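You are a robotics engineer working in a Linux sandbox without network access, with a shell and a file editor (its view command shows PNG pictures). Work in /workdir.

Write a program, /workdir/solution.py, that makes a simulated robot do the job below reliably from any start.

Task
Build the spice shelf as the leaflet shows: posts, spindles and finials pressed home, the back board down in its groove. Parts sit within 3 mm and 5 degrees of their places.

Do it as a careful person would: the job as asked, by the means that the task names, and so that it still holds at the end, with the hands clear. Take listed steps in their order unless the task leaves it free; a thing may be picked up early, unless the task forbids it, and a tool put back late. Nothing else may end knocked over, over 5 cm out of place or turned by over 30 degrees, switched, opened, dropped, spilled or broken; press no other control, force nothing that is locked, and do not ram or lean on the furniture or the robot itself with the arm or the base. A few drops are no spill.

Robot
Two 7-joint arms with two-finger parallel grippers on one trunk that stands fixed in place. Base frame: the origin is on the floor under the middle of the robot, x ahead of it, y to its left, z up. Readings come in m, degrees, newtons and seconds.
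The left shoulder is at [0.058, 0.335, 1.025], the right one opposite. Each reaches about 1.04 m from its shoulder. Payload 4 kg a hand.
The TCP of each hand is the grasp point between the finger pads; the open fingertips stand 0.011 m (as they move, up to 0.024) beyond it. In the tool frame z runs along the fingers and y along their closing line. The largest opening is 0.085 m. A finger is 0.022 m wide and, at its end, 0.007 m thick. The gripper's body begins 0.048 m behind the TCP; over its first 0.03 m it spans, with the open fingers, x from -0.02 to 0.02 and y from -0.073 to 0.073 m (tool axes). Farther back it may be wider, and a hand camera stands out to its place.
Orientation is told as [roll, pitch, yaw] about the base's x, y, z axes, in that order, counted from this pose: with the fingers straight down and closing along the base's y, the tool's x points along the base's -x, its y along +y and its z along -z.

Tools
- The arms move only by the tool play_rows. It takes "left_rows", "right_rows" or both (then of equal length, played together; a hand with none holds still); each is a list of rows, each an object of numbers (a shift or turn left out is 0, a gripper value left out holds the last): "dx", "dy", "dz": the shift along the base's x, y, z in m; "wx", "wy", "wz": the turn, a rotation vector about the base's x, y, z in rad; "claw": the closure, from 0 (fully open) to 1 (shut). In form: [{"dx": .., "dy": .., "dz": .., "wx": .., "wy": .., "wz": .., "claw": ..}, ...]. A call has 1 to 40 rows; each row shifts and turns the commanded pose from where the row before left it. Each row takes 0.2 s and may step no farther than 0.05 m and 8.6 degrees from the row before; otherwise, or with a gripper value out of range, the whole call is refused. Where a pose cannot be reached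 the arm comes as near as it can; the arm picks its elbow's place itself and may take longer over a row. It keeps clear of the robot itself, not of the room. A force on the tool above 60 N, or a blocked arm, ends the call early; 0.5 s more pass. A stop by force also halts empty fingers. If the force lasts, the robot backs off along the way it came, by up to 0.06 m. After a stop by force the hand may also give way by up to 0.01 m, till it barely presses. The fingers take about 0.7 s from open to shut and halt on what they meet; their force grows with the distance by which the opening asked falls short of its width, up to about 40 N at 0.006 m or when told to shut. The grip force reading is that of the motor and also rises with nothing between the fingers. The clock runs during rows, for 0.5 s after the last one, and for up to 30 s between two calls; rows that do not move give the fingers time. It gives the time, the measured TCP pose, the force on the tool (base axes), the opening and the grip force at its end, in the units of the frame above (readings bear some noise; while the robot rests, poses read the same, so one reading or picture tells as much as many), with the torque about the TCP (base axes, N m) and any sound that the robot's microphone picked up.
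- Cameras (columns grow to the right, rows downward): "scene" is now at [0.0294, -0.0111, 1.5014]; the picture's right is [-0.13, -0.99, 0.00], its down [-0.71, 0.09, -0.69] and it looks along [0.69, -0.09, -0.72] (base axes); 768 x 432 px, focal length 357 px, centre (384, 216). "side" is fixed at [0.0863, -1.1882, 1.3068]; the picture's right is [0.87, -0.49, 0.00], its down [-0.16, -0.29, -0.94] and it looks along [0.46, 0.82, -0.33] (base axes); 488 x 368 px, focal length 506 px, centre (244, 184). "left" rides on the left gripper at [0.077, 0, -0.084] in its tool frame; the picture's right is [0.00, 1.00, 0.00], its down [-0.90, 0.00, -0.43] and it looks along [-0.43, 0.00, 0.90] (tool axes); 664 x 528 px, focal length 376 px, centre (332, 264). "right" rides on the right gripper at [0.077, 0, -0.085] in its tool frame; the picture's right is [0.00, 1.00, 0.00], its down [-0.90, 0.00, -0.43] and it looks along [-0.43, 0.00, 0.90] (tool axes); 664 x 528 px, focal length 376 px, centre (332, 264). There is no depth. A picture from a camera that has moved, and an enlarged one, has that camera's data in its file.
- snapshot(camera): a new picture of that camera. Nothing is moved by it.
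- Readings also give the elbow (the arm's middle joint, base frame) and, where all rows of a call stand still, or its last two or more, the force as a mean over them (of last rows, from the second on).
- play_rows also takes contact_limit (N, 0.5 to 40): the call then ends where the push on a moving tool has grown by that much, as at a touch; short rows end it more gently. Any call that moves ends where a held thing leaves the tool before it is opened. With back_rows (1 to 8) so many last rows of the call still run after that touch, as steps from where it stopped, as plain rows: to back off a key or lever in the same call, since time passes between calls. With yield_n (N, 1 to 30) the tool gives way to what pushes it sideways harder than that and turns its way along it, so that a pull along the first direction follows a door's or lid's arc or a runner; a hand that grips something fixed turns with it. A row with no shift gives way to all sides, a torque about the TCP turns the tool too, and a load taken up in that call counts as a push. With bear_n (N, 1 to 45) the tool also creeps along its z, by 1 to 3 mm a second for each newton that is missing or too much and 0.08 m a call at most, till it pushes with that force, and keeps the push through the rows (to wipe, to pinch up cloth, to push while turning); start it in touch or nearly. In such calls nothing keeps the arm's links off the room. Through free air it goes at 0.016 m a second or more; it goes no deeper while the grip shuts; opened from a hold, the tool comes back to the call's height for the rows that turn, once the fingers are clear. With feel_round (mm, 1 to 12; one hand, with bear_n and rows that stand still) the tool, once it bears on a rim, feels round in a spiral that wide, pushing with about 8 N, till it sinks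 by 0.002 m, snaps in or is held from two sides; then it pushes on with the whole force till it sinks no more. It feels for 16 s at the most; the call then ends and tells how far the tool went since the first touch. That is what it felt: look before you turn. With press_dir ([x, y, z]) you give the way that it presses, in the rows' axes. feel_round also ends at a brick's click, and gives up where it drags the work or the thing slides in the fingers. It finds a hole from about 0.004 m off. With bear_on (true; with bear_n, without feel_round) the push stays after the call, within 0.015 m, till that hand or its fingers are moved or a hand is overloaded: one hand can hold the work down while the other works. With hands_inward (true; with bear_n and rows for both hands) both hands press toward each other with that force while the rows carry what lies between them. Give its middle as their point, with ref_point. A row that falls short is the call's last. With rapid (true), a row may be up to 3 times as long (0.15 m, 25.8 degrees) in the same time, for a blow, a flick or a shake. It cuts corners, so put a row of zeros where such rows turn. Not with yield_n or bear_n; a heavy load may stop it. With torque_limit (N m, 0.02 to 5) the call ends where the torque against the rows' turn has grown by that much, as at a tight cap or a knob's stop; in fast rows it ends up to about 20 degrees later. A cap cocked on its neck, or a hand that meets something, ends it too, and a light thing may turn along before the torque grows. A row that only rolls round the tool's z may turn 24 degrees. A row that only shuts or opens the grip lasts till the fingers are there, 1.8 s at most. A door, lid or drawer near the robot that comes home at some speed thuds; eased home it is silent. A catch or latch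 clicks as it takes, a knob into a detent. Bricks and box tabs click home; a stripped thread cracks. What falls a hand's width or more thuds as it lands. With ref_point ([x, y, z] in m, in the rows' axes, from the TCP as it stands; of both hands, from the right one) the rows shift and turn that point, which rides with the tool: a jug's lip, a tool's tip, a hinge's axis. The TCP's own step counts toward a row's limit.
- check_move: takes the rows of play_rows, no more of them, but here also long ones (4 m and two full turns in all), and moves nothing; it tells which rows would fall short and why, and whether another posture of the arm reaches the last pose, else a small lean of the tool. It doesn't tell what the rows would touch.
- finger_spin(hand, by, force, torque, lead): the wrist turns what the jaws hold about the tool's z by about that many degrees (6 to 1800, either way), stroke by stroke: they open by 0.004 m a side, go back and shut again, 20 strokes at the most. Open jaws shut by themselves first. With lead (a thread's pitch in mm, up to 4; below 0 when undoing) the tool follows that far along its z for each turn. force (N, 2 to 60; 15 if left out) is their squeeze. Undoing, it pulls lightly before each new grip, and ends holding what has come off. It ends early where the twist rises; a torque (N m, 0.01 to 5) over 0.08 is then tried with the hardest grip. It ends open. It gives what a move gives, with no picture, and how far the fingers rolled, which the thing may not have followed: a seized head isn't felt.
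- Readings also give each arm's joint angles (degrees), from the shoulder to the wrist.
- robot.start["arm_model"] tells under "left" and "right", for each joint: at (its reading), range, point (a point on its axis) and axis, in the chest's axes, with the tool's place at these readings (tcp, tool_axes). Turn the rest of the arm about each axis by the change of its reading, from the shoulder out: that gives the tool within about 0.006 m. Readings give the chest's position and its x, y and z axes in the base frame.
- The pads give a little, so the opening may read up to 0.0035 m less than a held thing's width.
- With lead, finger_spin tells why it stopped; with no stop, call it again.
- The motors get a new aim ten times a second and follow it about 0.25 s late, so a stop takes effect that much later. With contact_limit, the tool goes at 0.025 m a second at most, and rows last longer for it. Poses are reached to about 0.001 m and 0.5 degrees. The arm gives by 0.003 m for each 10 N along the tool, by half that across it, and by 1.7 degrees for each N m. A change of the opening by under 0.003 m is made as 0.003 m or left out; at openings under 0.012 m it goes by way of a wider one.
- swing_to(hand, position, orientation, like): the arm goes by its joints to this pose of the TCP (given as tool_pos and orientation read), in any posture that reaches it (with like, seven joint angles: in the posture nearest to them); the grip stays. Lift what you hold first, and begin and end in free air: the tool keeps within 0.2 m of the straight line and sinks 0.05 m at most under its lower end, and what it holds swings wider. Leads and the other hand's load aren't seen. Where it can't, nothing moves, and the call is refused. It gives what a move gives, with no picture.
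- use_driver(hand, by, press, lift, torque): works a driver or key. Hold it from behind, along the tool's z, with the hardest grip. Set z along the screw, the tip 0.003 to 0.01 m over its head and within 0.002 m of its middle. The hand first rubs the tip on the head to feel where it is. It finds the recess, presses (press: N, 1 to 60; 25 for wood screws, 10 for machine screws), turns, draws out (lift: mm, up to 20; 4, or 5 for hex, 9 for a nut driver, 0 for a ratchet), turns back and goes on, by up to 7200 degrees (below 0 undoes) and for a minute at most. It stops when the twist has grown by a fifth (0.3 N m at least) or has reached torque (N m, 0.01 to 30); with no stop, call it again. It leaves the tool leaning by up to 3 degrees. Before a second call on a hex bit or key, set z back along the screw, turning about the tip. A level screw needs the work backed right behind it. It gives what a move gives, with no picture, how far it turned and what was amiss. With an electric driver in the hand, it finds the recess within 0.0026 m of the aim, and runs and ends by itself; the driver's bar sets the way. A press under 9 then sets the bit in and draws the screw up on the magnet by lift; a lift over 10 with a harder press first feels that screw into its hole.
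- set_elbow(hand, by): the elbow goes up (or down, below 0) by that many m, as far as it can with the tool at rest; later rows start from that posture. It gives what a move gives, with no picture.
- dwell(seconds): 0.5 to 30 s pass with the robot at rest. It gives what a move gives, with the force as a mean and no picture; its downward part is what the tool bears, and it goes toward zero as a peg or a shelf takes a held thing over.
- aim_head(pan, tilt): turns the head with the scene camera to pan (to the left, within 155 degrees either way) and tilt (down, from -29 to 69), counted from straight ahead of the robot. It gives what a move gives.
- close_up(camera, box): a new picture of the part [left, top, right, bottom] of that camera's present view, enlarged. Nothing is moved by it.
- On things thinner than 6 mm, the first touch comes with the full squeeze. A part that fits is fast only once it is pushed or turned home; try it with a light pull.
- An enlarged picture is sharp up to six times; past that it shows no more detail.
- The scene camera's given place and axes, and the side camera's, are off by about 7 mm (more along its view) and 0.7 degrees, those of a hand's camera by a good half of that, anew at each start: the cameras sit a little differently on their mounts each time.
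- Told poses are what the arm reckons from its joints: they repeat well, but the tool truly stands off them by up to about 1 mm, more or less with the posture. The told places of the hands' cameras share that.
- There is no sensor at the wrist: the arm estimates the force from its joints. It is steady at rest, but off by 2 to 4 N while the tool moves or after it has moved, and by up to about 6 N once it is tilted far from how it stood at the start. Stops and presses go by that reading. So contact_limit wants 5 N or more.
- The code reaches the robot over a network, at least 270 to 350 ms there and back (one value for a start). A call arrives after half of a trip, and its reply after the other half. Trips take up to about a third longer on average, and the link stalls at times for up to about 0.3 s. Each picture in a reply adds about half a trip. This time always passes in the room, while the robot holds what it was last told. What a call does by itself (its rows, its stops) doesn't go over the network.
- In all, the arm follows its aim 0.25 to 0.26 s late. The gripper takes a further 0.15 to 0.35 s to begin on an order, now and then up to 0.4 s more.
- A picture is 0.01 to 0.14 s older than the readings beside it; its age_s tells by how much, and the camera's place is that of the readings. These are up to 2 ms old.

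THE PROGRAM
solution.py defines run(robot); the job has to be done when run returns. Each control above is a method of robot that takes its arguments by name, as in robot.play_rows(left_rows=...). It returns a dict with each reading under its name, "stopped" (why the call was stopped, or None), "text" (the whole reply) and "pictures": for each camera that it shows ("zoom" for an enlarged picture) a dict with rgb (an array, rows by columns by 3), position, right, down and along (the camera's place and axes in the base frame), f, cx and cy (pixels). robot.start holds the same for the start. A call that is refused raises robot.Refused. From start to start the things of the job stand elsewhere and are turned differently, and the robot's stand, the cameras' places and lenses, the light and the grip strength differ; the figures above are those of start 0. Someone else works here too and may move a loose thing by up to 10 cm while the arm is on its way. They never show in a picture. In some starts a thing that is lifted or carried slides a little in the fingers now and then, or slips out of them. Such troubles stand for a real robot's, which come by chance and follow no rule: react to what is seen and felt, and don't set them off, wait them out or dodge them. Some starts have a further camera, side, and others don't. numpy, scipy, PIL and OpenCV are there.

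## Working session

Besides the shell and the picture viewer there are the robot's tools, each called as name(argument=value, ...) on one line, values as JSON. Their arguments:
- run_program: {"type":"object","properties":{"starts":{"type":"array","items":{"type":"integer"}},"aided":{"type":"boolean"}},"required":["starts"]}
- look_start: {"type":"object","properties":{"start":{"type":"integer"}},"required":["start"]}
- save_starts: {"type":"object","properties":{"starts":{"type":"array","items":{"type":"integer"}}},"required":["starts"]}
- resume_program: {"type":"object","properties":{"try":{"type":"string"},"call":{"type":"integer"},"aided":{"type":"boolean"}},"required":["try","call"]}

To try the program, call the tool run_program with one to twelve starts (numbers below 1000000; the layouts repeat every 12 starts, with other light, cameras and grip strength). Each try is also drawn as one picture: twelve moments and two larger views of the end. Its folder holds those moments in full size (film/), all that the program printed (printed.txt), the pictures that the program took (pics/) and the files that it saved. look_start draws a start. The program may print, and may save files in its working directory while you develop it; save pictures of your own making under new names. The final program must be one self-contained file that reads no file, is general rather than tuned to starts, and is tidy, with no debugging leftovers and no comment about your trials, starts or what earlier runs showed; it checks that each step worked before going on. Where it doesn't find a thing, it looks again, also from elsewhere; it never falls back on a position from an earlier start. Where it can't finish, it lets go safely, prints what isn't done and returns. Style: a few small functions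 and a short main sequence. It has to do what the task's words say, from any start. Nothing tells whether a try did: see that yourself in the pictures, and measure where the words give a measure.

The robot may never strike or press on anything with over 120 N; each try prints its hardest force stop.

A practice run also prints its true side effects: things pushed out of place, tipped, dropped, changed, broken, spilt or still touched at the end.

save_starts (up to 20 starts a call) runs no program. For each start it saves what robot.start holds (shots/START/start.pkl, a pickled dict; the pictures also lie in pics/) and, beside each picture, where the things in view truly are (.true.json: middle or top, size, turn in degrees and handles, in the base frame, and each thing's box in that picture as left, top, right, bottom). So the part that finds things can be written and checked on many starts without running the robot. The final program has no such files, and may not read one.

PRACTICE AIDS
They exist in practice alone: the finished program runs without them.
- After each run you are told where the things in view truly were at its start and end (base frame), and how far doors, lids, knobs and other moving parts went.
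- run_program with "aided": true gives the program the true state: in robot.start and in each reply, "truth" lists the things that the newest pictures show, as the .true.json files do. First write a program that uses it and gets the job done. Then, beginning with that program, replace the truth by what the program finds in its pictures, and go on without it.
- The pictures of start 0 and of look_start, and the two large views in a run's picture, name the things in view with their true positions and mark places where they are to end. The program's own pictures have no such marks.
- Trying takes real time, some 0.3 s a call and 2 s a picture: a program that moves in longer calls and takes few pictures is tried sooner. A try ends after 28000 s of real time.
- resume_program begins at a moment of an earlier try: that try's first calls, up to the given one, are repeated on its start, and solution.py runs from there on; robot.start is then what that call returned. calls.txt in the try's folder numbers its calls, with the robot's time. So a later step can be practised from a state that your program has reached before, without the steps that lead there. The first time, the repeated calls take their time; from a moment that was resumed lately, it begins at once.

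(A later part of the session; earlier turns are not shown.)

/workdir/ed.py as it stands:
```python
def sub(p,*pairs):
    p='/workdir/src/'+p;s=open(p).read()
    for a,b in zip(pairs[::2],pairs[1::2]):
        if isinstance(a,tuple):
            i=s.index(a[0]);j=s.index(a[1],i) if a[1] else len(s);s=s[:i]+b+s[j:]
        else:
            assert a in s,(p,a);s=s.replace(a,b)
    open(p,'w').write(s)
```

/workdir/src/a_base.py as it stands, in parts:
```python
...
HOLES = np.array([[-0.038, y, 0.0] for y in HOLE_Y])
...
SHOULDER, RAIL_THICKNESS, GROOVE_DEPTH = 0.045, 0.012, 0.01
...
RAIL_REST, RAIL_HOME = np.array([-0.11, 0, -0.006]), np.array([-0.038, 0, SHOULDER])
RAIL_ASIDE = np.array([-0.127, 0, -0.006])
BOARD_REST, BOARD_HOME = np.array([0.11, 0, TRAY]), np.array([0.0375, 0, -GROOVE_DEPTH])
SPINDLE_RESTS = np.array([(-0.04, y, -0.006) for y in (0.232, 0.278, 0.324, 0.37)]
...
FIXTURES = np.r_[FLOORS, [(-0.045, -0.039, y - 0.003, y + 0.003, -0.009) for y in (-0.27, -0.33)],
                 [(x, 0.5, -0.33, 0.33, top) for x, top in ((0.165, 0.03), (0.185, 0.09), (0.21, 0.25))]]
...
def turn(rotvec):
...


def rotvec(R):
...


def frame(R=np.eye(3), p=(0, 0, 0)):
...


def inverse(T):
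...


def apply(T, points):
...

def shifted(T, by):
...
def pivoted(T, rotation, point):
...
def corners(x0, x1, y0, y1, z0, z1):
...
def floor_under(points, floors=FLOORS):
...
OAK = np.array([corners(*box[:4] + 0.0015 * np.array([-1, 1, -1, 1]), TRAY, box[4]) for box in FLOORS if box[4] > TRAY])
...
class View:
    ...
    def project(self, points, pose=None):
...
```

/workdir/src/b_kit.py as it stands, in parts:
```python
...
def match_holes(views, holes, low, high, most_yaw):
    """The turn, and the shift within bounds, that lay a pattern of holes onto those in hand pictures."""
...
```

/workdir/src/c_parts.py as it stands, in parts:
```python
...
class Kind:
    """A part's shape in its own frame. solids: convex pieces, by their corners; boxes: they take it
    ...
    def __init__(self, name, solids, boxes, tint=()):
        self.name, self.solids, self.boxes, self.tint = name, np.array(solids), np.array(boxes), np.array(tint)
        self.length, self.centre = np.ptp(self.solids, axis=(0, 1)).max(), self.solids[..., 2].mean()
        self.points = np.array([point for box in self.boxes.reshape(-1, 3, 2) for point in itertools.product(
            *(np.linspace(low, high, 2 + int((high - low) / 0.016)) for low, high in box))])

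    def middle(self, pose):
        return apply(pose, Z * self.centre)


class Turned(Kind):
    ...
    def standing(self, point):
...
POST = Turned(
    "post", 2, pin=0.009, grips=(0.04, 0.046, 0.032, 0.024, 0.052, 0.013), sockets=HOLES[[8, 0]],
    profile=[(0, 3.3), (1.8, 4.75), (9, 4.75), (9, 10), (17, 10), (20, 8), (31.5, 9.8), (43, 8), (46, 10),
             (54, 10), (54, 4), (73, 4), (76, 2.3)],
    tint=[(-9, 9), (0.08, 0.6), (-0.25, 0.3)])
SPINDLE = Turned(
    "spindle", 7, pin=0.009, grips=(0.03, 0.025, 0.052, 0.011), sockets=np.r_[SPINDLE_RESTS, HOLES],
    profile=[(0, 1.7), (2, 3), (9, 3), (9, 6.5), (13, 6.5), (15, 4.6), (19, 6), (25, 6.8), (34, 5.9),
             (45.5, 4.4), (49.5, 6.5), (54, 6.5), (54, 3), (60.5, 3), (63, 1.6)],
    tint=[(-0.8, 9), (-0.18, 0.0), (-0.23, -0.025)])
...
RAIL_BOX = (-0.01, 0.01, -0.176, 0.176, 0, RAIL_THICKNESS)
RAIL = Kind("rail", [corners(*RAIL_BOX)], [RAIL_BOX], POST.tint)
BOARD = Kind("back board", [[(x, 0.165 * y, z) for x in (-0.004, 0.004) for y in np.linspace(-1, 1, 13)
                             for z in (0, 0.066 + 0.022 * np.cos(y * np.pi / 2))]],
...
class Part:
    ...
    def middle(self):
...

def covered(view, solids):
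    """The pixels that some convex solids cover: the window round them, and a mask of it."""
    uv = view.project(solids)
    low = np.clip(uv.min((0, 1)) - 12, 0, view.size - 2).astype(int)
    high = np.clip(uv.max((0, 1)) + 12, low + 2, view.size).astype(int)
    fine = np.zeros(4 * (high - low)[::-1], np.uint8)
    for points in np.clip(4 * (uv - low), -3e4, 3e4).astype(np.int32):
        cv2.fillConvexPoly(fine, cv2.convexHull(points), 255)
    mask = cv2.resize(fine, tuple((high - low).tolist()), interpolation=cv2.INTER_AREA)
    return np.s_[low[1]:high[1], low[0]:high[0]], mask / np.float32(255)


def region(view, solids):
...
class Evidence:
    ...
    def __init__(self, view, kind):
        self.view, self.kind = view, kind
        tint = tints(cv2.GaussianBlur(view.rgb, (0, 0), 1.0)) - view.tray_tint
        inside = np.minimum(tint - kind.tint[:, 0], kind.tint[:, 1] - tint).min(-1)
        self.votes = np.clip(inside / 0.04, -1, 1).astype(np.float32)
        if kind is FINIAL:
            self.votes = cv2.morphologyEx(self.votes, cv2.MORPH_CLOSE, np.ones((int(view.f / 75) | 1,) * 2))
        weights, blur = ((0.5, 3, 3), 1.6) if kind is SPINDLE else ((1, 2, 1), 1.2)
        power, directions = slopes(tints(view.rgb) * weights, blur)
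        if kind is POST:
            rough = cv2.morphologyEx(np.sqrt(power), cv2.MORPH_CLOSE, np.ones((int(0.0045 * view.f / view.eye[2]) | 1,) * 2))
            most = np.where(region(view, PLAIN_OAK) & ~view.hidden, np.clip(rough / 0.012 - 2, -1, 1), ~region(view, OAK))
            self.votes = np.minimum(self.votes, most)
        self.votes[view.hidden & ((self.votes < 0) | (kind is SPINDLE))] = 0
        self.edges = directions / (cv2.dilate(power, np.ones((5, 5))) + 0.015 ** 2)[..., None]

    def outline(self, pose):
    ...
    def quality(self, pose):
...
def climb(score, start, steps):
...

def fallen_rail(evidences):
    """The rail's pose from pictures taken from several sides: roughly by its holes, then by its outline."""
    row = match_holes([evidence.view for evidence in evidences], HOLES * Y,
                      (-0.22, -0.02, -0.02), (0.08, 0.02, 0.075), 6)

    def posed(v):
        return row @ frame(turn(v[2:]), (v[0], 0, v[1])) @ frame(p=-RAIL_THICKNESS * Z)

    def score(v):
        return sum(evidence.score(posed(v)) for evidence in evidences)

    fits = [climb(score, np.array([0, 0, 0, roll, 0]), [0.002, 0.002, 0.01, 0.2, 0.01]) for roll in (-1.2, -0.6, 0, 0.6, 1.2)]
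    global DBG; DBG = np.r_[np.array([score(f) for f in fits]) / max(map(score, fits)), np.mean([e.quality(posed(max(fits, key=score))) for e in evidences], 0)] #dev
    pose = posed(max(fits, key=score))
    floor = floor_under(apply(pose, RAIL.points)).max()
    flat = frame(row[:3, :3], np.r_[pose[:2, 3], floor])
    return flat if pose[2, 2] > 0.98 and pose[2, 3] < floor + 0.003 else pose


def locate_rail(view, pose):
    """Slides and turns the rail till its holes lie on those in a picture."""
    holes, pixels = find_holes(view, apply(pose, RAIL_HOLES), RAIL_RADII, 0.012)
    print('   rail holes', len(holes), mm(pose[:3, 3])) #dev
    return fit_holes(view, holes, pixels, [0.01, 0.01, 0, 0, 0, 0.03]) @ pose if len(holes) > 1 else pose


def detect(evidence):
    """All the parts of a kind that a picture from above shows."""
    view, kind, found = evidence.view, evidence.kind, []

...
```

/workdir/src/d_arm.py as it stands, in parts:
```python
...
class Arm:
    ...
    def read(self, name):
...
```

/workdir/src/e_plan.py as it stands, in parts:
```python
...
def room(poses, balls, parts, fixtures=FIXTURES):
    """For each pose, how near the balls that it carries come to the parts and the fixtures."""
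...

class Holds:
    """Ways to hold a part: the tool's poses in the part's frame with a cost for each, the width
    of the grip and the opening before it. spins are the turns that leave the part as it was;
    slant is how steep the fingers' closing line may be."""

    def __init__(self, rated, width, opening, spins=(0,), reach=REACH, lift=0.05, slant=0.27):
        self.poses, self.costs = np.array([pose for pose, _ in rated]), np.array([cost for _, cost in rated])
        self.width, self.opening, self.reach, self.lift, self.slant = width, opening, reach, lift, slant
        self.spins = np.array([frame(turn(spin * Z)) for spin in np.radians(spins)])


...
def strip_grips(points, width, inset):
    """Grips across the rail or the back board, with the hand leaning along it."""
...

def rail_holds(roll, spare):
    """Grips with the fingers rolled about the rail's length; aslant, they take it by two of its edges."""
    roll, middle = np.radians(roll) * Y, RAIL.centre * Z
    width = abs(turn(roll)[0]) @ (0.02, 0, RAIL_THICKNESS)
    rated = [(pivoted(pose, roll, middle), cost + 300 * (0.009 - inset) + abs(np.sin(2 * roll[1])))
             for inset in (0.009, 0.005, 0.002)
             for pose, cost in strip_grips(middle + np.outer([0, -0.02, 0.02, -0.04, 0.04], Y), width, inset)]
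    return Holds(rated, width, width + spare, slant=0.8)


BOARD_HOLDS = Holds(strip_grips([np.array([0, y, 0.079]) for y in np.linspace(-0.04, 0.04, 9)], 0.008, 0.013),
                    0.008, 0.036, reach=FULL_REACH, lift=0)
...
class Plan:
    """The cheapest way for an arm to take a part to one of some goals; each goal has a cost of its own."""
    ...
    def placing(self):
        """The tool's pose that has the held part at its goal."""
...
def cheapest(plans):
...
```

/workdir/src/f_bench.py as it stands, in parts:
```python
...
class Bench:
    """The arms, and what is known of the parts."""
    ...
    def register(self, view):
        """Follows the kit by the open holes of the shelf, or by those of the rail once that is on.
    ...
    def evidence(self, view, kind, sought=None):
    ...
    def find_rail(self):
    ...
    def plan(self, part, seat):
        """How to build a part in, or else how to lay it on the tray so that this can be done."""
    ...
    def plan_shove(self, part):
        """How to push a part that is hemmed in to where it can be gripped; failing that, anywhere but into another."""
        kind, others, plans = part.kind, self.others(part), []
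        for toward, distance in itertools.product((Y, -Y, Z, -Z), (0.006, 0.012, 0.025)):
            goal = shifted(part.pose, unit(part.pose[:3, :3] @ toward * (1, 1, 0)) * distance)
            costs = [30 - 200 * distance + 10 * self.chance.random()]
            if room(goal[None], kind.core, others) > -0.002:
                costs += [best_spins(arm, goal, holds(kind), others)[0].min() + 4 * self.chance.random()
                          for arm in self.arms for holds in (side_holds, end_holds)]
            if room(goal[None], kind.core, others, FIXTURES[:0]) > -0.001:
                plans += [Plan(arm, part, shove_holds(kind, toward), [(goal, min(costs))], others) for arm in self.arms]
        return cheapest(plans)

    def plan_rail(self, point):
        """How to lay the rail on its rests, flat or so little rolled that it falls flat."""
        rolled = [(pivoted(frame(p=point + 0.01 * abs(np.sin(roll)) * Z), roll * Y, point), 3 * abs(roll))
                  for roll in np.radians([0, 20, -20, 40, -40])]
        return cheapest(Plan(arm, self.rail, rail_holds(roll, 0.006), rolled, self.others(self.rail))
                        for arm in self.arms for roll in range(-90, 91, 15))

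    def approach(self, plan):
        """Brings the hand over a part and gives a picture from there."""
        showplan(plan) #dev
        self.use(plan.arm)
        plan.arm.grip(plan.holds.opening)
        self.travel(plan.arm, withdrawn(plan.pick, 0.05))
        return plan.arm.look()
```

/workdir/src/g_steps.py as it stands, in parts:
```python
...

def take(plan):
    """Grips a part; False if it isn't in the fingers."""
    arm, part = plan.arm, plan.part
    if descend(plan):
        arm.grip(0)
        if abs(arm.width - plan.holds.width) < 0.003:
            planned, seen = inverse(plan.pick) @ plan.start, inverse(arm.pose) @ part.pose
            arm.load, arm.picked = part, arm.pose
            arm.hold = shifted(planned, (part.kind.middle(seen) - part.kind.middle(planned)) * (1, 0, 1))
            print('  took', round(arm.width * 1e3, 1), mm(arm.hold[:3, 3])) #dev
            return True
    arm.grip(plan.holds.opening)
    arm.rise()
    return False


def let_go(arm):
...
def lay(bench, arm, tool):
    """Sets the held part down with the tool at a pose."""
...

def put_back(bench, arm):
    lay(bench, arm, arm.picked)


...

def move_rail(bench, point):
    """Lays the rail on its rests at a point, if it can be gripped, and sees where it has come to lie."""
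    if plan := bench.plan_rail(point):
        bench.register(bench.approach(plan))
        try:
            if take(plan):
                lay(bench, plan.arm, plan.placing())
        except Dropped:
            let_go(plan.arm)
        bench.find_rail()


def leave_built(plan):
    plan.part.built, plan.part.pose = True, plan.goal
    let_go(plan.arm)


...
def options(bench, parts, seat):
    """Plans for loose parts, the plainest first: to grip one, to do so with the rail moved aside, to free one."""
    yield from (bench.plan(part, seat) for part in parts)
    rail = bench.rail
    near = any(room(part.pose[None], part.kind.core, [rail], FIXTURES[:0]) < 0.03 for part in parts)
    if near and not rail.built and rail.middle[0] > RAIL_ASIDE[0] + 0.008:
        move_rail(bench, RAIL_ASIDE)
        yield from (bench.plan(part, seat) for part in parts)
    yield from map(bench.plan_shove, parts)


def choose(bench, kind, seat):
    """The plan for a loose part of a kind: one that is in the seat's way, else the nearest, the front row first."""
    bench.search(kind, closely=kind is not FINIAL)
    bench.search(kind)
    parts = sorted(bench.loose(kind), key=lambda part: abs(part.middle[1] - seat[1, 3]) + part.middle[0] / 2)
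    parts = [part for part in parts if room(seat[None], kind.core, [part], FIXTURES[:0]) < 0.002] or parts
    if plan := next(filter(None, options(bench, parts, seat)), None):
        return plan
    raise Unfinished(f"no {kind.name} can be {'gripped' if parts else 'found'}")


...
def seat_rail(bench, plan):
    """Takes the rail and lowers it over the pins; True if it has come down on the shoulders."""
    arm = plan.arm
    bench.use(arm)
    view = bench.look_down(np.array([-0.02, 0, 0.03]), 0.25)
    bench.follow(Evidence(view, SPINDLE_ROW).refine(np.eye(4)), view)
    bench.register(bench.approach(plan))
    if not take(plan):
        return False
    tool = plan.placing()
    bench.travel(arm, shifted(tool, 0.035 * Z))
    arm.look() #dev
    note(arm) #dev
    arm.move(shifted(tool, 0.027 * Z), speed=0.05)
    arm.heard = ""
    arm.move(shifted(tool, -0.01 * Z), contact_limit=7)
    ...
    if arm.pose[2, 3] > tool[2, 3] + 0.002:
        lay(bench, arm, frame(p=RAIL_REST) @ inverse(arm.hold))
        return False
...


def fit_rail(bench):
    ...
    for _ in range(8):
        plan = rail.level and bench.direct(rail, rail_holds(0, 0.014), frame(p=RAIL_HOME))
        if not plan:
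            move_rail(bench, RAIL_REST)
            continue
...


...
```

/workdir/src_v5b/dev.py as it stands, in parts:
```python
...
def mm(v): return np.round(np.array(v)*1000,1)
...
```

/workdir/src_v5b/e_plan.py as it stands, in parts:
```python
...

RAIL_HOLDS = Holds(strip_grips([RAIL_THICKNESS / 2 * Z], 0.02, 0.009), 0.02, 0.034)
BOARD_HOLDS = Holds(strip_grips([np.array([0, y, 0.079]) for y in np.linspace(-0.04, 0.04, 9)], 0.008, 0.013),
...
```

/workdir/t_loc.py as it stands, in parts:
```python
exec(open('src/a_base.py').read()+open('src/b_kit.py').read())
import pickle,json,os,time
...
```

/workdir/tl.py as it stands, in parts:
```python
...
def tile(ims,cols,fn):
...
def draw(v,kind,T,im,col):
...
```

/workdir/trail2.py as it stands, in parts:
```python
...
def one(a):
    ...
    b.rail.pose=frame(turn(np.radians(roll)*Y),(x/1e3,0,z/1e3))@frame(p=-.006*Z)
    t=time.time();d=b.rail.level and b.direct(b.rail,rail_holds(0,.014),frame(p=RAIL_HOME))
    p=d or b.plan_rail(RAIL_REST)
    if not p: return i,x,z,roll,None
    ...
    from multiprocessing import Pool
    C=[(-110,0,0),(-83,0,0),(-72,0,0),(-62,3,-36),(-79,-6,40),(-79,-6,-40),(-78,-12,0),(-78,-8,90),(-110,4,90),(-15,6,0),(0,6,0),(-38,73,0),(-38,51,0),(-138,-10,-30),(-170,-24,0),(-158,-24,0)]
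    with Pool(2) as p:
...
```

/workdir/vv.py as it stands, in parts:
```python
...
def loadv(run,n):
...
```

```bash
cd /workdir && python3 - <<'E'
exec(open('/workdir/vv.py').read().split("if __name__")[0])
ims=[]
for run,ns in (('022_start501',(68,69,70)),('022_start509',(61,62,63))):
    for n in ns:
        v=loadv(run,n);u=v.project(np.array([-.08,0,0])).astype(int).clip((200,55),(664-200,528-55));ims.append(v.rgb[u[1]-55:u[1]+55,u[0]-200:u[0]+200])
tile(ims,3,'/workdir/pics/vv.png')
E
for s in 500 502; do grep -E '^   rail holes [1-9]|RAIL|^PLAN rail' runs/022_start$s/log.txt | sed 's/  */ /g' | awk '{print substr($0,1,44)}' | tail -22 | tr '\n' ';'; echo;  grep -A30 'PLAN rail . *\w* direct' runs/022_start$s/log.txt | tail -28 | grep -E 'play|grip|view|shift' | sed 's/ q \[[^]]*\]//; s/  */ /g' | cut -c1-170 | head -8; done
```

```text
 rail holes 9 [-109.9 0.5 -6. ]; rail holes 9 [-109.8 0.9 -6. ]; rail holes 3 [-109.7 0.7 -6. ]; rail holes 3 [-109.3 0.8 -6. ]; rail holes 9 [-109.5 0.9 -6. ]; rail holes 7 [-109.6 0.1 -6. ]; rail holes 8 [-109.6 -0.1 -6. ]; rail holes 9 [-109.6 0.1 -6. ]; rail holes 3 [-109.4 0.1 -6. ]; rail holes 3 [-109.2 0. -6. ];PLAN rail right direct w20 cost 1.7 part [-1; rail holes 5 [-109.3 0.1 -6. ]; RAIL 79 [-127. -0. -0.] [0. 0. 2.] [(array(; rail holes 3 [-127. -0. -6.]; rail holes 9 [-126.9 -0.1 -6. ]; rail holes 7 [-127. 0.1 -6. ]; rail holes 9 [-127. -0.1 -6. ]; rail holes 8 [-127.1 0.1 -6. ];PLAN rail right direct w20 cost 0.8 part [-1; RAIL 109 [-170.1 -5.9 -24. ] [0. 0. 0.] [(a; rail holes 2 [-170.1 -5.9 -30. ]; rail holes 4 [-170.3 -2.9 -30. ];
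 play r t 1160.0 p [-127.3 -0.5 65.1] off [-0.5 -0.7 0.6] [-0.4 -0.3 0. ] F [-0.1 1.1 -0.7] w 34.0
 view 106
 shift [0. 0. 0.]
 play r t 1162.1 p [-126.9 0.8 44.4] off [-0.1 0.6 -0.1] [0.1 0.2 0. ] F [-0.2 0.6 0.3] w 34.0
 play r t 1164.6 p [-127. 0.1 13.8] off [-0.2 -0.1 -0.7] [0.1 0.2 0. ] F [ 1.8 -1.3 -0.5] w 34.0
 grip r t 1166.2 p [-126.9 0.1 14. ] off [0.1 0. 0.2] [0. 0. 0.] F [ 1.7 -1.1 -0.4] w 0.0
 grip r t 1167.9 p [-126.9 0.1 14.1] off [0.1 0. 0.3] [0. 0. 0.] F [ 1.8 -1.3 -0.3] w 34.0
 play r t 1170.0 p [-126.3 0. 84.5] off [ 0.4 -0.1 0.4] [-0. -0. -0.] F [ 0.5 -0.3 -3.3] w 34.0
 rail holes 5 [-110.6 0.4 -6. ]; rail holes 7 [-110.6 0.3 -6. ]; rail holes 8 [-110.6 0.4 -6. ]; rail holes 5 [-110.7 0.3 -6. ]; rail holes 2 [-110.6 0.4 -6. ]; rail holes 4 [-110.8 0.4 -6. ]; rail holes 4 [-110.7 0.4 -6. ]; rail holes 5 [-110.6 0.5 -6. ];PLAN rail left direct w20 cost 0.4 part [-11; rail holes 6 [-116.4 0.5 -6. ]; rail holes 8 [-116.9 0.5 -6. ]; rail holes 8 [-126.7 0.2 -6. ]; rail holes 5 [-126.8 0.2 -6. ]; RAIL 69 [-126.7 -0. 0. ] [ 0. 0. -1.] [(arr; rail holes 7 [-126.7 -0. -6. ]; rail holes 4 [-126.6 0.2 -6. ];PLAN rail left direct w20 cost 1.0 part [-12; RAIL 123 [-168.9 2.1 -24. ] [0. 0. 0.] [(ar; rail holes 3 [-168.9 2.1 -30. ]; rail holes 5 [-167.8 3.8 -30. ]; rail holes 4 [-168.2 3.9 -30. ]; rail holes 5 [-168.2 3.2 -30. ];
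 play l t 1386.5 p [-123.4 4.6 64. ] off [ 1. -0.3 0.4] [ 0.2 -0.3 -0.1] F [-1.1 -1.9 -0.3] w 34.4
 view 120
 shift [0. 0. 0.]
 play l t 1388.7 p [-125.2 5.4 42.8] off [-0.8 0.5 -0.8] [ 0.3 0.2 -0.1] F [-0.5 0.3 0. ] w 34.4
 play l t 1391.1 p [-124.3 4.8 13.6] off [ 0.1 -0.1 0. ] [-0.2 0.2 -0.1] F [-0.3 -0.6 1.2] w 34.4
 grip l t 1392.9 p [-124.3 4.8 13.8] off [0. 0. 0.2] [0. 0. 0.] F [-0.4 -0.6 1.2] w 0.0
 grip l t 1394.5 p [-124.3 4.8 13.8] off [0. 0. 0.2] [0. 0. 0.] F [-0.3 -0.6 1.1] w 34.0
 play l t 1396.6 p [-123.9 5.2 83.7] off [ 0.2 0.4 -0.1] [-0.1 0. 0. ] F [-2. -3. -1.9] w 34.0
```

View /workdir/pics/vv.png

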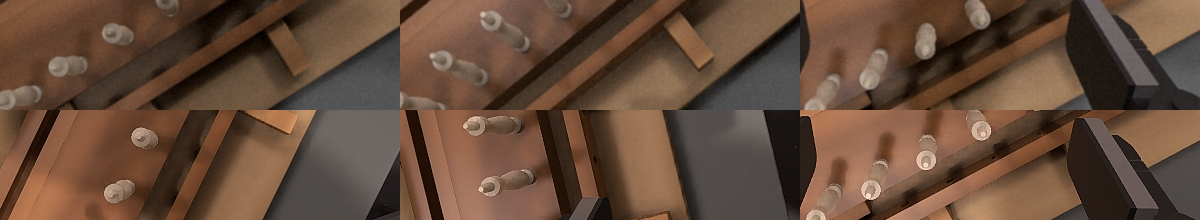

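```bash
cd /workdir && for s in 500 501 502 509; do echo "== $s"; ./lg.sh runs/022_start$s | sed 's/holes 0;//g; s/DROP t [^;]*;//g' | grep -vE '^r[lr] [01]\.[0-9] \[-1[12]' | grep -E 'INJECT|SURVEY|stroke|SEEN|RAIL|relay|DRAG' | cut -c1-330; done; python3 - <<'E'
exec(open('/workdir/vv.py').read().split("if __name__")[0])
P_=__import__('builtins').print
for run,a,b in (('022_start500',79,100),('022_start502',69,118)):
    last=None
    for n in range(a,b):
        v=loadv(run,n);T=[t for t in v.T if 'rail' in t['name']]
        if T:
            c=mm(apply(inverse(v.kit),T[0]['centre'])).round()
            if last is None or abs(c-last).max()>1.5: P_(run,n,c,T[0]['tilt'])
            last=c
E
```

```text
== 500
pr relay 8.1 [126 -305 -8] [-0.12 0.99 0];INJECT post [15 -368 30] 11 20;likely [[48.0, -327.0, 4.0]];SURVEY 12 3 [43 -307 3] [-0.19 0.96 -0.22] [0.52 0.19] 0.088;SURVEY 15 3 [47 -327 4] [-0.1 0.99 0] [0.54 0.23] 0.091;likely [[48.0, -327.0, 4.0]];SURVEY 19 3 [42 -314 1] [0 -0.99 -0.14] [0.56 0.23] 0.092;likely [];likely [[49.0,
pr relay 7.4 [89 -326 -8] [0.39 -0.92 0];shift [-10.2 -4.4 0]
pr relay 7.1 [79 -331 -8] [0.39 -0.92 0]
sr 1.0 [-40 232 16];INJECT spindle [-49 177 85] 12 37;follow [-1.7 0.1] 0.0;likely [[-17.0, 207.0, -11.0]];SURVEY 47 3 [-17 207 -11] [0.87 0.49 0] [0.95 0.49] 0.084
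sl relay 12.3 [-17 207 -11] [0.87 0.49 0]
sl 0.9 [-40 278 16];INJECT spindle [-61 73 85] 23 37;likely [[-76.0, 60.0, -11.0], [-138.0, -176.0, -11.0]];SURVEY 57 3 [-76 60 -11] [0.46 -0.89 0] [0.96 0.57] 0.07
sl 0.9 [35 301 16];INJECT spindle [-61 35 76] 28 34;likely [[-71.0, 19.0, -11.0]];SURVEY 69 3 [-71 19 -5] [-0.46 -0.85 -0.25] [0.8 0.5] 0.137
rr 1.7 [-109 0 0];RAIL 79 [-127 -0 -0] [0 0 2] [(array([-127., -1., 0]), 0)]
sr relay 12.7 [-71 19 -5] [-0.46 -0.85 -0.25]
sl DRAG 28.2 [-76 60 -11] [0.46 -0.89 0];stroke [11.6 -22.1 0] [0.1 0.2 -0.5];likely [[-72.0, 45.0, -11.0]];SURVEY 88 3 [-71 45 -11] [0.46 -0.89 0] [0.84 0.52] 0.104
sr DRAG 29.6 [-71 45 -11] [0.46 -0.89 0];stroke [-44.4 -23 0] [1 0 3.9];likely [[-74.0, 43.0, -11.0]];SURVEY 93 3 [-74 43 -11] [0.36 -0.93 0] [0.96 0.49] 0.127
sr DRAG 29.4 [-74 43 -11] [0.36 -0.93 0];stroke [11.2 4.4 0] [0.3 -0.6 0];likely [[-63.0, 48.0, -11.0]];SURVEY 98 3 [-63 48 -11] [0.01 -1 0] [0.85 0.47] 0.079
sr relay 12.0 [-63 48 -11] [0.01 -1 0]
sr relay 12.0 [-63 48 -11] [0.01 -1 0]
== 501
pr relay 7.9 [102 -200 -8] [-0.36 0.93 0]
pr relay 7.7 [66 -315 -8] [0.09 -1 0];shift [2.5 0.2 0];shift [2.5 0.2 0];INJECT post [-51 -211 23] 13 16;follow [1.7 0.8] -0.04;likely [[-30.0, -258.0, -8.0]];SURVEY 20 3 [-30 -258 -8] [0.1 -1 0] [0.85 0.47] 0.244
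sl 1.3 [35 255 16];INJECT spindle [-23 100 35] 16 27;likely [[-24.0, 90.0, 7.0]];SURVEY 35 3 [-24 90 7] [-0.43 -0.9 0] [0.96 0.61] 0.123
sl 1.2 [-40 324 16];INJECT spindle [-41 323 60] 6 35;likely [];SURVEY 44 3 [-36 316 18] [0.16 -0.23 0.96] [0.65 0.55] 0.098
sl relay 11.8 [-36 316 18] [0.16 -0.23 0.96]
sl 5.3 [-104 205 -11] [0.41 0.91 0];INJECT spindle [-100 54 19] 21 25;likely [[-76.0, 88.0, -4.0]];SURVEY 52 3 [-76 88 -3] [0.85 0.32 0.42] [0.94 0.49] 0.088
sr relay 10.5 [-76 88 -3] [0.85 0.32 0.42]
== 502
pr relay 7.1 [19 -229 -8] [1 -0.04 0]
sl 0.7 [-40 324 16];INJECT spindle [-59 104 85] 24 35;likely [[-78.0, 90.0, -11.0]];SURVEY 33 3 [-78 90 -11] [0.68 -0.73 0] [0.88 0.47] 0.101
sl 0.7 [-40 370 16];INJECT spindle [-60 119 75] 25 34;likely [[-74.0, 90.0, -1.0]];SURVEY 42 3 [-64 103 -9] [-0.13 0.02 0.99] [0.66 0.15] 0.039;SURVEY 45 3 [-66 101 -5] [-0.14 -0.05 0.99] [0.62 0.17] 0.136;unwind [-83 34 -80 84 33 90 -30];likely [[-73.0, 90.0, -0.0]];SURVEY 49 3 [-74 91 1] [-0.57 -0.82 0.1] [0.69 0.34] 0.881
sl 0.7 [35 347 16];INJECT spindle [-52 101 85] 27 35;likely [];SURVEY 55 3 [-59 91 6] [-0.5 -0.84 -0.19] [0.65 0.31] 0.386
sl relay 12.0 [-59 91 6] [-0.5 -0.84 -0.19];INJECT spindle [-90 220 80] 14 19;likely [[-76.0, 243.0, -11.0]];SURVEY 60 3 [-76 243 -11] [0.24 0.97 0] [0.98 0.57] 0.105
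sl relay 11.4 [-76 243 -11] [0.24 0.97 0]
sl relay 10.7 [-74 91 1] [-0.57 -0.82 0.1];SEEN 70 spindle False [-74 90 1] err [9 -11 2] 4
sl relay 10.7 [-83 101 1] [-0.52 -0.85 0.1];shift [-9.3 10.4 0]
sr relay 11.2 [-83 101 1] [-0.52 -0.85 0.1]
sr DRAG 30.3 [-78 90 -11] [0.68 -0.73 0];SEEN 79 spindle False [-78 89 -11] err [4 5 1] 0
sr DRAG 30.3 [-83 85 -11] [0.69 -0.72 0];shift [-4.6 -4.9 0]
sr DRAG 31.8 [-83 85 -11] [0.69 -0.72 0];stroke [8.7 8.3 0] [0.5 0.1 4];likely [[-79.0, 89.0, -11.0]];SURVEY 86 3 [-79 89 -11] [0.65 -0.76 0] [0.96 0.5] 0.098
sr DRAG 34.4 [-79 89 -11] [0.65 -0.76 0];stroke [9.1 7.8 0] [0.5 0.5 3.2];likely [[-74.0, 93.0, -11.0]];SURVEY 91 3 [-74 93 -11] [0.54 -0.84 0] [0.95 0.5] 0.099
sl DRAG 30.6 [-74 93 -11] [0.54 -0.84 0];stroke [6.5 -10.1 0] [0.1 0.6 0.1];likely [[-72.0, 84.0, -11.0]];SURVEY 96 3 [-72 84 -11] [0.48 -0.88 0] [0.83 0.5] 0.114
sl DRAG 27.5 [-72 84 -11] [0.48 -0.88 0];stroke [12 -21.9 0] [0.3 -0.2 -0.2];likely [[-72.0, 66.0, -11.0]];SURVEY 101 3 [-72 66 -11] [0.46 -0.89 0] [0.83 0.48] 0.081
sl DRAG 35.3 [-72 66 -11] [0.46 -0.89 0];stroke [11.5 -22.2 0] [0.6 0.6 0.5];likely [[-66.0, 40.0, -11.0]];SURVEY 106 3 [-66 40 -11] [0.2 -0.98 0] [0.78 0.48] 0.091
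sr DRAG 29.7 [-66 40 -11] [0.2 -0.98 0];stroke [5.9 1.2 0] [-0.3 -0.4 0.4];likely [[-62.0, 41.0, -11.0]];SURVEY 111 3 [-62 41 -11] [-0 -1 0] [0.9 0.47] 0.087
sr relay 12.8 [-62 41 -11] [-0 -1 0]
sr relay 12.8 [-62 41 -11] [-0 -1 0]
== 509
pl relay 9.6 [96 -266 -8] [0.93 0.38 0];INJECT post [-113 -329 17] 21 19;likely [[-82.0, -298.0, -8.0]];SURVEY 9 3 [-82 -298 -8] [0.6 0.8 0] [0.89 0.44] 0.241
pl 3.3 [128 -314 -8] [-0.96 0.29 0];INJECT post [48 -228 25] 18 27;follow [2.8 -0] 0.03;likely [[23.0, -220.0, -8.0]];SURVEY 19 3 [23 -220 -8] [-0.86 0.51 0] [0.82 0.42] 0.256
pl 4.4 [23 -220 -8] [-0.86 0.51 0];INJECT post [52 -235 51] 5 24;likely [[27.0, -215.0, -8.0]];SURVEY 25 3 [27 -215 -8] [-0.88 0.47 0] [0.82 0.43] 0.231
pl 3.6 [27 -215 -8] [-0.88 0.47 0];INJECT post [-19 -169 15] 24 27;likely [[3.0, -150.0, 10.0]];SURVEY 31 3 [0 -149 16] [0.38 0.91 0.18] [0.81 0.25] 0.051;SURVEY 34 3 [3 -149 10] [0.48 0.87 0] [0.86 0.36] 0.224
rl 2.3 [19 9 17] [0.55 -0.08 0.83];RAIL 67 [31.5 8.1 -12.7] [0 27 0] [(array([-81., 0., -7]), 90)];;RESULT fail the rail the rail won't go on
fl 0.3 [-38 -162 68];SEEN 74 finial True [-38 -162 68] err [-2 0 -3] 0;tamp [0.3 -0.4 2.6];tamped [-0.1 -0.1 1.4] True
022_start500 79 [-127.   -0.    0.] 0
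022_start500 89 [-127.   -1.    0.] 0
022_start500 90 [-170.   -4.  -24.] 180
022_start502 69 [-127.    1.   -0.] 0
022_start502 74 [-125.    0.    0.] 0
022_start502 77 [-128.    3.    0.] 0
022_start502 78 [-169.    4.  -24.] 180
```

```bash
cd /workdir && python3 - <<'E'
import sys;sys.path.insert(0,'/workdir')
from ed import sub
sub('c_parts.py',
 ('def fallen_rail','def locate_rail'),
'''def fallen_rail(evidences):
    """The rail's pose from pictures taken from several sides. It is sought by its holes, and by its outline
    as it would be on its narrow side; flat is taken for what is all but flat."""
    def score(pose):
        return sum(evidence.score(pose) for evidence in evidences)

    def resting(pose):
        points = apply(pose, RAIL.points)
        return shifted(pose, (floor_under(points) - points[:, 2]).max() * Z)

    def fit(seed):
        def nudged(v):
            return shifted(pivoted(seed, v[2:], RAIL.middle(seed)), (v[0], 0, v[1]))

        return nudged(climb(lambda v: score(nudged(v)), np.zeros(5), [0.002, 0.002, 0.01, 0.2, 0.01]))

    views = [evidence.view for evidence in evidences]
    row = match_holes(views, HOLES * Y, (-0.22, -0.02, -0.02), (0.08, 0.02, 0.075), 6)
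    seeds = [row @ frame(turn(roll * Y)) @ frame(p=-RAIL_THICKNESS * Z) for roll in (-0.7, 0, 0.7)]
    upended = [resting(frame(turn(yaw * Z) @ turn(np.pi / 2 * Y), x * X))
               for x in np.arange(-0.2, -0.05, 0.003) for yaw in (-0.04, 0, 0.04)]
    fits = list(map(fit, seeds + [max(upended, key=score)]))
    global DBG; DBG = np.r_[np.array([score(f) for f in fits]) / max(map(score, fits)), np.mean([e.quality(max(fits, key=score)) for e in evidences], 0)] #dev
    pose = max(fits, key=score)
    flat = resting(frame(turn(rotvec(pose[:3, :3]) * Z), RAIL.middle(pose)))
    return flat if pose[2, 2] > 0.98 and abs(pose[2, 3] - flat[2, 3]) < 0.003 else pose


''',
 '''            self.votes = np.minimum(self.votes, most)
''','''            self.votes = np.minimum(self.votes, most)
        if kind is RAIL:
            self.votes = np.minimum(self.votes, ~region(view, OAK))
''')
E
cat > trail.py <<'E'
exec(open('/workdir/vv.py').read().split("if __name__")[0])
import re
P_=__import__('builtins').print
print=lambda *a,**k:None
def case(a):
    run,ns,full=a
    V=[loadv(run,n) for n in ns];v=V[-1]
    t=[t for v in V for t in v.T if 'rail' in t['name']][0];c=apply(inverse(v.kit),t['centre'])
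    t0=time.time()
    b=Bench.__new__(Bench);b.parts=[Part(SPINDLE,SPINDLE.standing(h)) for h in HOLES[1:8]]+[Part(POST,POST.standing(h)) for h in POST.sockets]
    for p in b.parts:p.built=full
    pose=fallen_rail([b.evidence(v,RAIL) for v in V])
    ims=[]
    for v in V:
        im=v.rgb.copy();draw(v,RAIL,pose,im,(0,255,255));u=v.project(c).astype(int).clip((200,45),(664-200,528-45));ims.append(im[u[1]-45:u[1]+45,u[0]-200:u[0]+200])
    return run[-3:],ns[-1],mm(c).round(),t['tilt'],mm(RAIL.middle(pose)-c),np.degrees(rotvec(pose[:3,:3])).round(),np.round(DBG,2),round(time.time()-t0,1),ims
if __name__=='__main__':
    from multiprocessing import Pool
    C=[]
    for a in sys.argv[1:]:
        for d in sorted(glob.glob(f'/workdir/runs/{a}_start*')):
            run=d.split('/')[-1]
            for f in glob.glob(d+'/v/*.data'):
                name,views,*_=pickle.load(open(f,'rb'))
                if name=='rail': C.append((run,views[:3],True))
            for n in re.findall(r'RAIL (\d+)',open(d+'/log.txt').read()): C.append((run,[int(n)-2,int(n)-1,int(n)],True))
    with Pool(2) as p: R=p.map(case,C)
    for r in R: P_(*r[:-1])
    tile(sum([r[-1] for r in R if r[3]%180>5 or abs(r[4][::2]).max()>2][:8],[]),3,'/workdir/pics/vv.png')
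E
python3 trail.py 021 022 | sed 's/  */ /g'
```

```text
400 117 [-118. -0. 1.] 0 [-0. 2.5 -1. ] [-0. -0. 4.] [0.86 1. 1. 0.95 0.49 0.46] 14.9
401 99 [-110. -2. 0.] 0 [-0.3 -0.3 -0.1] [ 0. 0. -0.] [0.9 1. 0.9 0.86 0.51 0.5 ] 12.5
402 90 [-83. -0. 1.] 180 [-0.8 0.3 -0.8] [ 0. 0. -1.] [0.93 1. 0.93 0.89 0.5 0.43] 14.4
403 67 [-109. 2. -0.] 0 [ 0.5 -3.9 0.3] [ 0. -0. -2.] [1. 1. 0.94 0.88 0.61 0.43] 13.3
404 101 [-112. 2. 0.] 0 [ 0.3 1.7 -0.2] [0. 0. 0.] [1. 1. 0.9 0.74 0.56 0.43] 14.8
405 78 [-62. 1. 3.] 35 [ 0.2 -1. -1.6] [ 0. -35. -0.] [1. 1. 0.91 0.95 0.34 0.38] 14.5
406 116 [-79. -0. -6.] 141 [0.4 0. 0.5] [ 0. 39. 0.] [0.97 0.86 1. 0.75 0.74 0.42] 14.3
407 80 [-106. 2. 0.] 0 [ 0.8 -1.6 -0.5] [0. 0. 0.] [0.99 1. 0.92 0.71 0.48 0.41] 14.3
408 338 [-78. -0. -6.] 141 [-0.1 -1.7 -0.2] [ 0. 40. -0.] [0.98 0.86 1. 0.72 0.79 0.47] 11.5
409 98 [-114. -2. 0.] 0 [-0.5 0.2 -0.2] [ 0. 0. -2.] [0.96 1. 0.9 0.74 0.53 0.45] 13.4
410 94 [-110. 0. -0.] 0 [ 0.2 -0.3 0. ] [-0. 0. -1.] [1. 0.99 0.91 0.72 0.56 0.44] 14.1
411 76 [-110. 1. 0.] 0 [ 0.4 -2.8 -0.2] [0. 0. 1.] [0.93 1. 1. 0.88 0.45 0.42] 14.2
500 79 [-127. -0. 0.] 0 [ 0.6 0.4 -0. ] [ 0. -0. -0.] [1. 1. 0.96 0.72 0.64 0.47] 13.0
500 109 [-171. -4. -24.] 180 [ 0.5 -1.8 -0. ] [0. 0. 1.] [0.99 1. 1. 0.77 0.64 0.53] 11.9
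501 70 [-82. -1. -8.] 90 [ 0.3 0.6 -0.3] [ 0. 90. -0.] [0.2 0.26 0.26 1. 0.67 0.45] 12.8
502 69 [-127. 1. -0.] 0 [-0.3 -1.3 0.4] [ 0. -0. -0.] [0.95 1. 0.91 0.74 0.65 0.42] 14.6
502 123 [-169. 5. -24.] 180 [ 0.6 -2.9 0.4] [0. 0. 0.] [0.86 1. 0.98 0.96 0.69 0.54] 12.2
509 63 [-81. 0. -7.] 90 [ 0.3 -0.5 -0.7] [ 0. 90. -0.] [0.14 0.02 0.25 1. 0.58 0.44] 12.3
509 67 [-81. 0. -7.] 90 [ 0.1 -0.5 -0.9] [ 0. 90. -0.] [0.16 0.01 0.25 1. 0.58 0.44] 11.7
```

```bash
cd /workdir && python3 - <<'E'
import sys;sys.path.insert(0,'/workdir')
from ed import sub
sub('a_base.py','RAIL_ASIDE = np.array([-0.127, 0, -0.006])\n','')
sub('e_plan.py',('def rail_holds','BOARD_HOLDS'),
'''def rail_holds(roll, spare, insets):
    """Grips with the fingers rolled about the rail's length; aslant, they take it by two of its edges."""
    roll, middle = np.radians(roll), RAIL.centre * Z
    width, height = abs(turn(roll * Y)[::2]) @ (0.02, 0, RAIL_THICKNESS)
    rated = [(pivoted(pose, roll * Y, middle), cost + 300 * (0.009 - inset) + abs(np.sin(2 * roll)))
             for inset in insets if inset > 0 or roll % (np.pi / 2) == 0
             for pose, cost in strip_grips(middle + np.outer([0, -0.02, 0.02, -0.04, 0.04], Y), width, inset)]
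    return Holds(rated, width, width + spare, slant=0.8)


RAIL_HOLDS = rail_holds(0, 0.014, (0.009, 0.005))
''','''    roll, middle = np.radians(roll), RAIL.centre * Z
    width, height = abs(turn(roll * Y)[::2]) @ (0.02, 0, RAIL_THICKNESS)
    rated = [(pivoted(pose, roll * Y, middle), cost + 300 * (0.009 - inset) + abs(np.sin(2 * roll)))
             for inset in insets if inset > 0 or roll % (np.pi / 2) == 0
''','''    rolled, middle = np.radians(roll) * Y, RAIL.centre * Z
    width = abs(turn(rolled)[0]) @ (0.02, 0, RAIL_THICKNESS)
    rated = [(pivoted(pose, rolled, middle), cost + 300 * (0.009 - inset) + abs(np.sin(2 * rolled[1])))
             for inset in insets if inset > 0 or roll % 90 == 0
''')
sub('f_bench.py',('    def plan_rail','    def approach'),
'''    def plan_rail(self, places):
        """How to lay the rail at the first free one of some places, flat or so little rolled that it falls flat."""
        others = self.others(self.rail)
        points = [x * X + floor_under(x * X + 0.06 * Y) * Z for x in places]
        free = [p for p in points if room(frame(p=p)[None], RAIL.core, others, FIXTURES[:0]) > 0.002]
        goals = [(pivoted(frame(p=point + 0.01 * abs(np.sin(roll)) * Z), roll * Y, point), 3 * abs(roll))
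                 for point in free[:1] for roll in np.radians([0, 20, -20, 40, -40])]
        return cheapest(Plan(arm, self.rail, rail_holds(roll, 0.006, (0.009, 0.005, 0.002, -0.002)), goals, others)
                        for arm in self.arms for roll in range(-90, 91, 15))

''')
sub('c_parts.py','RAIL = Kind("rail", [corners(*RAIL_BOX)], [RAIL_BOX], POST.tint)\n','RAIL = Kind("rail", [corners(*RAIL_BOX)], [RAIL_BOX], POST.tint)\n')
sub('f_bench.py','room(frame(p=p)[None], RAIL.core, others, FIXTURES[:0]) > 0.002]','apart(Part(RAIL, frame(p=p)), others) > 0.002]',
 '''            if room(goal[None], kind.core, others, FIXTURES[:0]) > -0.001:''','''            if apart(Part(kind, goal), others) > -0.001:''')
sub('c_parts.py','''    def middle(self, pose):
        return apply(pose, Z * self.centre)
''','''        self.core = np.pad(self.points, ((0, 0), (0, 1)))

    def middle(self, pose):
        return apply(pose, Z * self.centre)
''','for low, high in box))])\n\n        self.core','for low, high in box))])\n        self.core',
 '''they take it
    in; tint''','''they take it
    in; core: balls that fill it; tint''')
sub('e_plan.py','''class Holds:''','''def apart(part, others):
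    return room(part.pose[None], part.kind.core, others, FIXTURES[:0])[0]


class Holds:''')
sub('g_steps.py',
 '''def take(plan):
    """Grips a part; False if it isn't in the fingers."""''','''def take(plan, slack=0.003):
    """Grips a part; False if it isn't in the fingers."""''',
 'abs(arm.width - plan.holds.width) < 0.003','abs(arm.width - plan.holds.width) < slack',
 ('def move_rail','def leave_built'),
'''def move_rail(bench, *places):
    """Lays the rail at one of some distances from the shelf, if it can be gripped, and sees where it has come to lie."""
    if plan := bench.plan_rail(places):
        bench.register(bench.approach(plan))
        try:
            if take(plan, slack=0.0105):
                lay(bench, plan.arm, plan.placing())
        except Dropped:
            let_go(plan.arm)
    bench.find_rail()


''',
 ('''    rail = bench.rail
    near =''','''    yield from map'''),
'''    if not bench.rail.built and apart(bench.rail, parts) < 0.03:
        move_rail(bench, *((-0.18, -0.172, -0.124) if bench.rail.middle[0] > -0.15 else (-0.11, -0.1)))
        yield from (bench.plan(part, seat) for part in parts)
''',
 'room(seat[None], kind.core, [part], FIXTURES[:0]) < 0.002','apart(Part(kind, seat), [part]) < 0.002',
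 'rail_holds(0, 0.014)','RAIL_HOLDS','move_rail(bench, RAIL_REST)','move_rail(bench, -0.108, -0.118, -0.1)',
 'lay(bench, arm, frame(p=RAIL_REST) @ inverse(arm.hold))','put_back(bench, arm)')
E
sed -i 's/rail_holds(0,.014)/RAIL_HOLDS/; s/b.plan_rail(RAIL_REST)/b.plan_rail([-.108])/; s/(-158,-24,0)/(-180,-24,0),(-165,-24,0),(-82,-8,90),(-75,-8,90)/' trail2.py; python3 trail2.py | cut -c1-120
```

```text
-110 0 0 direct r 0.8 w20 y-0 slant 0 goal 0 0.0 | direct l 0.7 w20 y0 slant 0 goal 0 0.0
-83 0 0 relay l 1.8 w22 y0 slant -15 goal 0 1.0 | relay l 1.7 w22 y0 slant -15 goal 0 0.9
-72 0 0 relay l 4.8 w23 y0 slant -30 goal 20 0.9 | relay l 4.8 w22 y-20 slant -15 goal 0 0.9
-62 3 -36 relay l 3.4 w20 y-20 slant -36 goal 0 1.0 | relay l 3.6 w20 y-20 slant -36 goal 0 0.9
-79 -6 40 relay l 6.5 w20 y0 slant -20 goal 40 0.9 | relay l 6.6 w20 y0 slant -20 goal 40 0.8
-79 -6 -40 relay l 5.4 w22 y0 slant -25 goal -20 0.9 | relay l 5.5 w22 y0 slant -25 goal -20 0.8
-78 -12 0 None | None
-78 -8 90 None | None
-110 4 90 relay l 4.9 w12 y0 slant 0 goal 40 0.8 | relay l 5.4 w12 y-1 slant 0 goal 40 0.8
-15 6 0 None | None
0 6 0 None | relay l 5.1 w20 y-20 slant 0 goal 0 0.8
-38 73 0 direct r 0.7 w20 y-0 slant 0 goal 0 0.0 | direct l 0.7 w20 y0 slant 0 goal 0 0.0
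-38 51 0 direct r 1.1 w20 y-0 slant 0 goal 0 0.0 | direct l 1.0 w20 y0 slant 0 goal 0 0.0
-138 -10 -30 relay l 3.0 w22 y0 slant -15 goal -20 1.0 | relay l 3.1 w22 y0 slant -15 goal -20 0.9
-170 -24 0 relay l 4.0 w20 y0 slant 0 goal 0 0.9 | relay l 4.0 w20 y0 slant 0 goal 0 0.9
-180 -24 0 direct r 3.7 w20 y0 slant 0 goal 0 0.0 | direct l 3.2 w20 y0 slant 0 goal 0 0.0
-165 -24 0 None | None
-82 -8 90 None | None
-75 -8 90 None | None
```

```bash
cd /workdir && python3 - <<'E'
import sys;sys.path.insert(0,'/workdir')
from ed import sub
sub('f_bench.py','range(-90, 91, 15))','range(-120, 121, 15))',
 '''        goals = [(pivoted(frame(p=point + 0.01 * abs(np.sin(roll)) * Z), roll * Y, point), 3 * abs(roll))
                 for point in free[:1] for roll in np.radians([0, 20, -20, 40, -40])]
''','''        goals = [(resting(RAIL, frame(turn(roll * Y), x * X - turn(roll * Y)[:, 2] * RAIL.centre)), 3 * abs(roll))
                 for x in free[:1] for roll in np.radians([0, 20, -20, 40, -40, 55, -55, 70, -70])]
''',
 '''        points = [x * X + floor_under(x * X + 0.06 * Y) * Z for x in places]
        free = [p for p in points if apart(Part(RAIL, frame(p=p)), others) > 0.002]
''','''        free = [x for x in places if apart(Part(RAIL, resting(RAIL, frame(p=x * X))), others) > 0.002]
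''','flat or so little rolled that it falls flat.','as nearly flat as can be.')
sub('c_parts.py',('    def resting(pose)','    def fit(seed)'),'',
 'resting(frame(turn(yaw','resting(RAIL, frame(turn(yaw','resting(frame(turn(rotvec','resting(RAIL, frame(turn(rotvec',
 '''def covered(''','''def resting(kind, pose):
    """A pose raised or lowered till the part touches what is under it."""
    points = apply(pose, kind.points)
    return shifted(pose, (floor_under(points) - points[:, 2]).max() * Z)


def covered(''')
E
sed -i 's/C=\[.*\]$/C=[(-79,-6,40),(-79,-6,-40),(-82,-8,90),(-82,-8,-90),(-78,-8,90),(-75,-8,90),(-110,4,90),(-167,-24,0),(-110,0,0)]/' trail2.py; python3 trail2.py | cut -c1-120; python3 - <<'E'
exec(open('/workdir/tl.py').read())
print(sorted(set(RAIL.points[:,1].round(4)))[11:18], resting(RAIL,frame(p=-.11*X))[:3,3],resting(RAIL,frame(p=-.124*X))[:3,3],resting(RAIL,frame(p=(-.11,.007,0)))[:3,3])
E
```

```text
-79 -6 40 relay l 6.5 w20 y0 slant -20 goal 40 1.1 | relay l 6.6 w20 y0 slant -20 goal 40 1.1
-79 -6 -40 relay l 5.4 w22 y0 slant -25 goal -20 1.1 | relay l 5.5 w22 y0 slant -25 goal -20 1.1
-82 -8 90 relay l 8.3 w17 y0 slant -15 goal 70 1.0 | relay l 8.8 w17 y-1 slant -15 goal 70 1.0
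-82 -8 -90 relay r 7.2 w17 y0 slant 15 goal -70 1.1 | relay l 7.2 w17 y0 slant -15 goal -70 1.0
-78 -8 90 relay l 8.6 w17 y0 slant -15 goal 70 1.0 | relay l 8.9 w17 y-2 slant -15 goal 70 1.0
-75 -8 90 relay l 10.2 w17 y-20 slant -15 goal 70 1.1 | relay l 10.7 w17 y-20 slant -15 goal 70 1.0
-110 4 90 relay l 4.4 w12 y0 slant 0 goal 70 1.2 | relay l 4.4 w12 y-0 slant 0 goal 70 1.1
-167 -24 0 relay l 4.5 w20 y0 slant 0 goal 0 1.1 | relay l 4.5 w20 y0 slant 0 goal 0 1.1
-110 0 0 direct r 0.8 w20 y-0 slant 0 goal 0 0.0 | direct l 0.7 w20 y0 slant 0 goal 0 0.0
[np.float64(-0.0077), np.float64(0.0077), np.float64(0.023), np.float64(0.0383), np.float64(0.0536), np.float64(0.0689), np.float64(0.0842)] [-0.11  -0.    -0.006] [-0.124 -0.    -0.006] [-0.11   0.007 -0.006]
```

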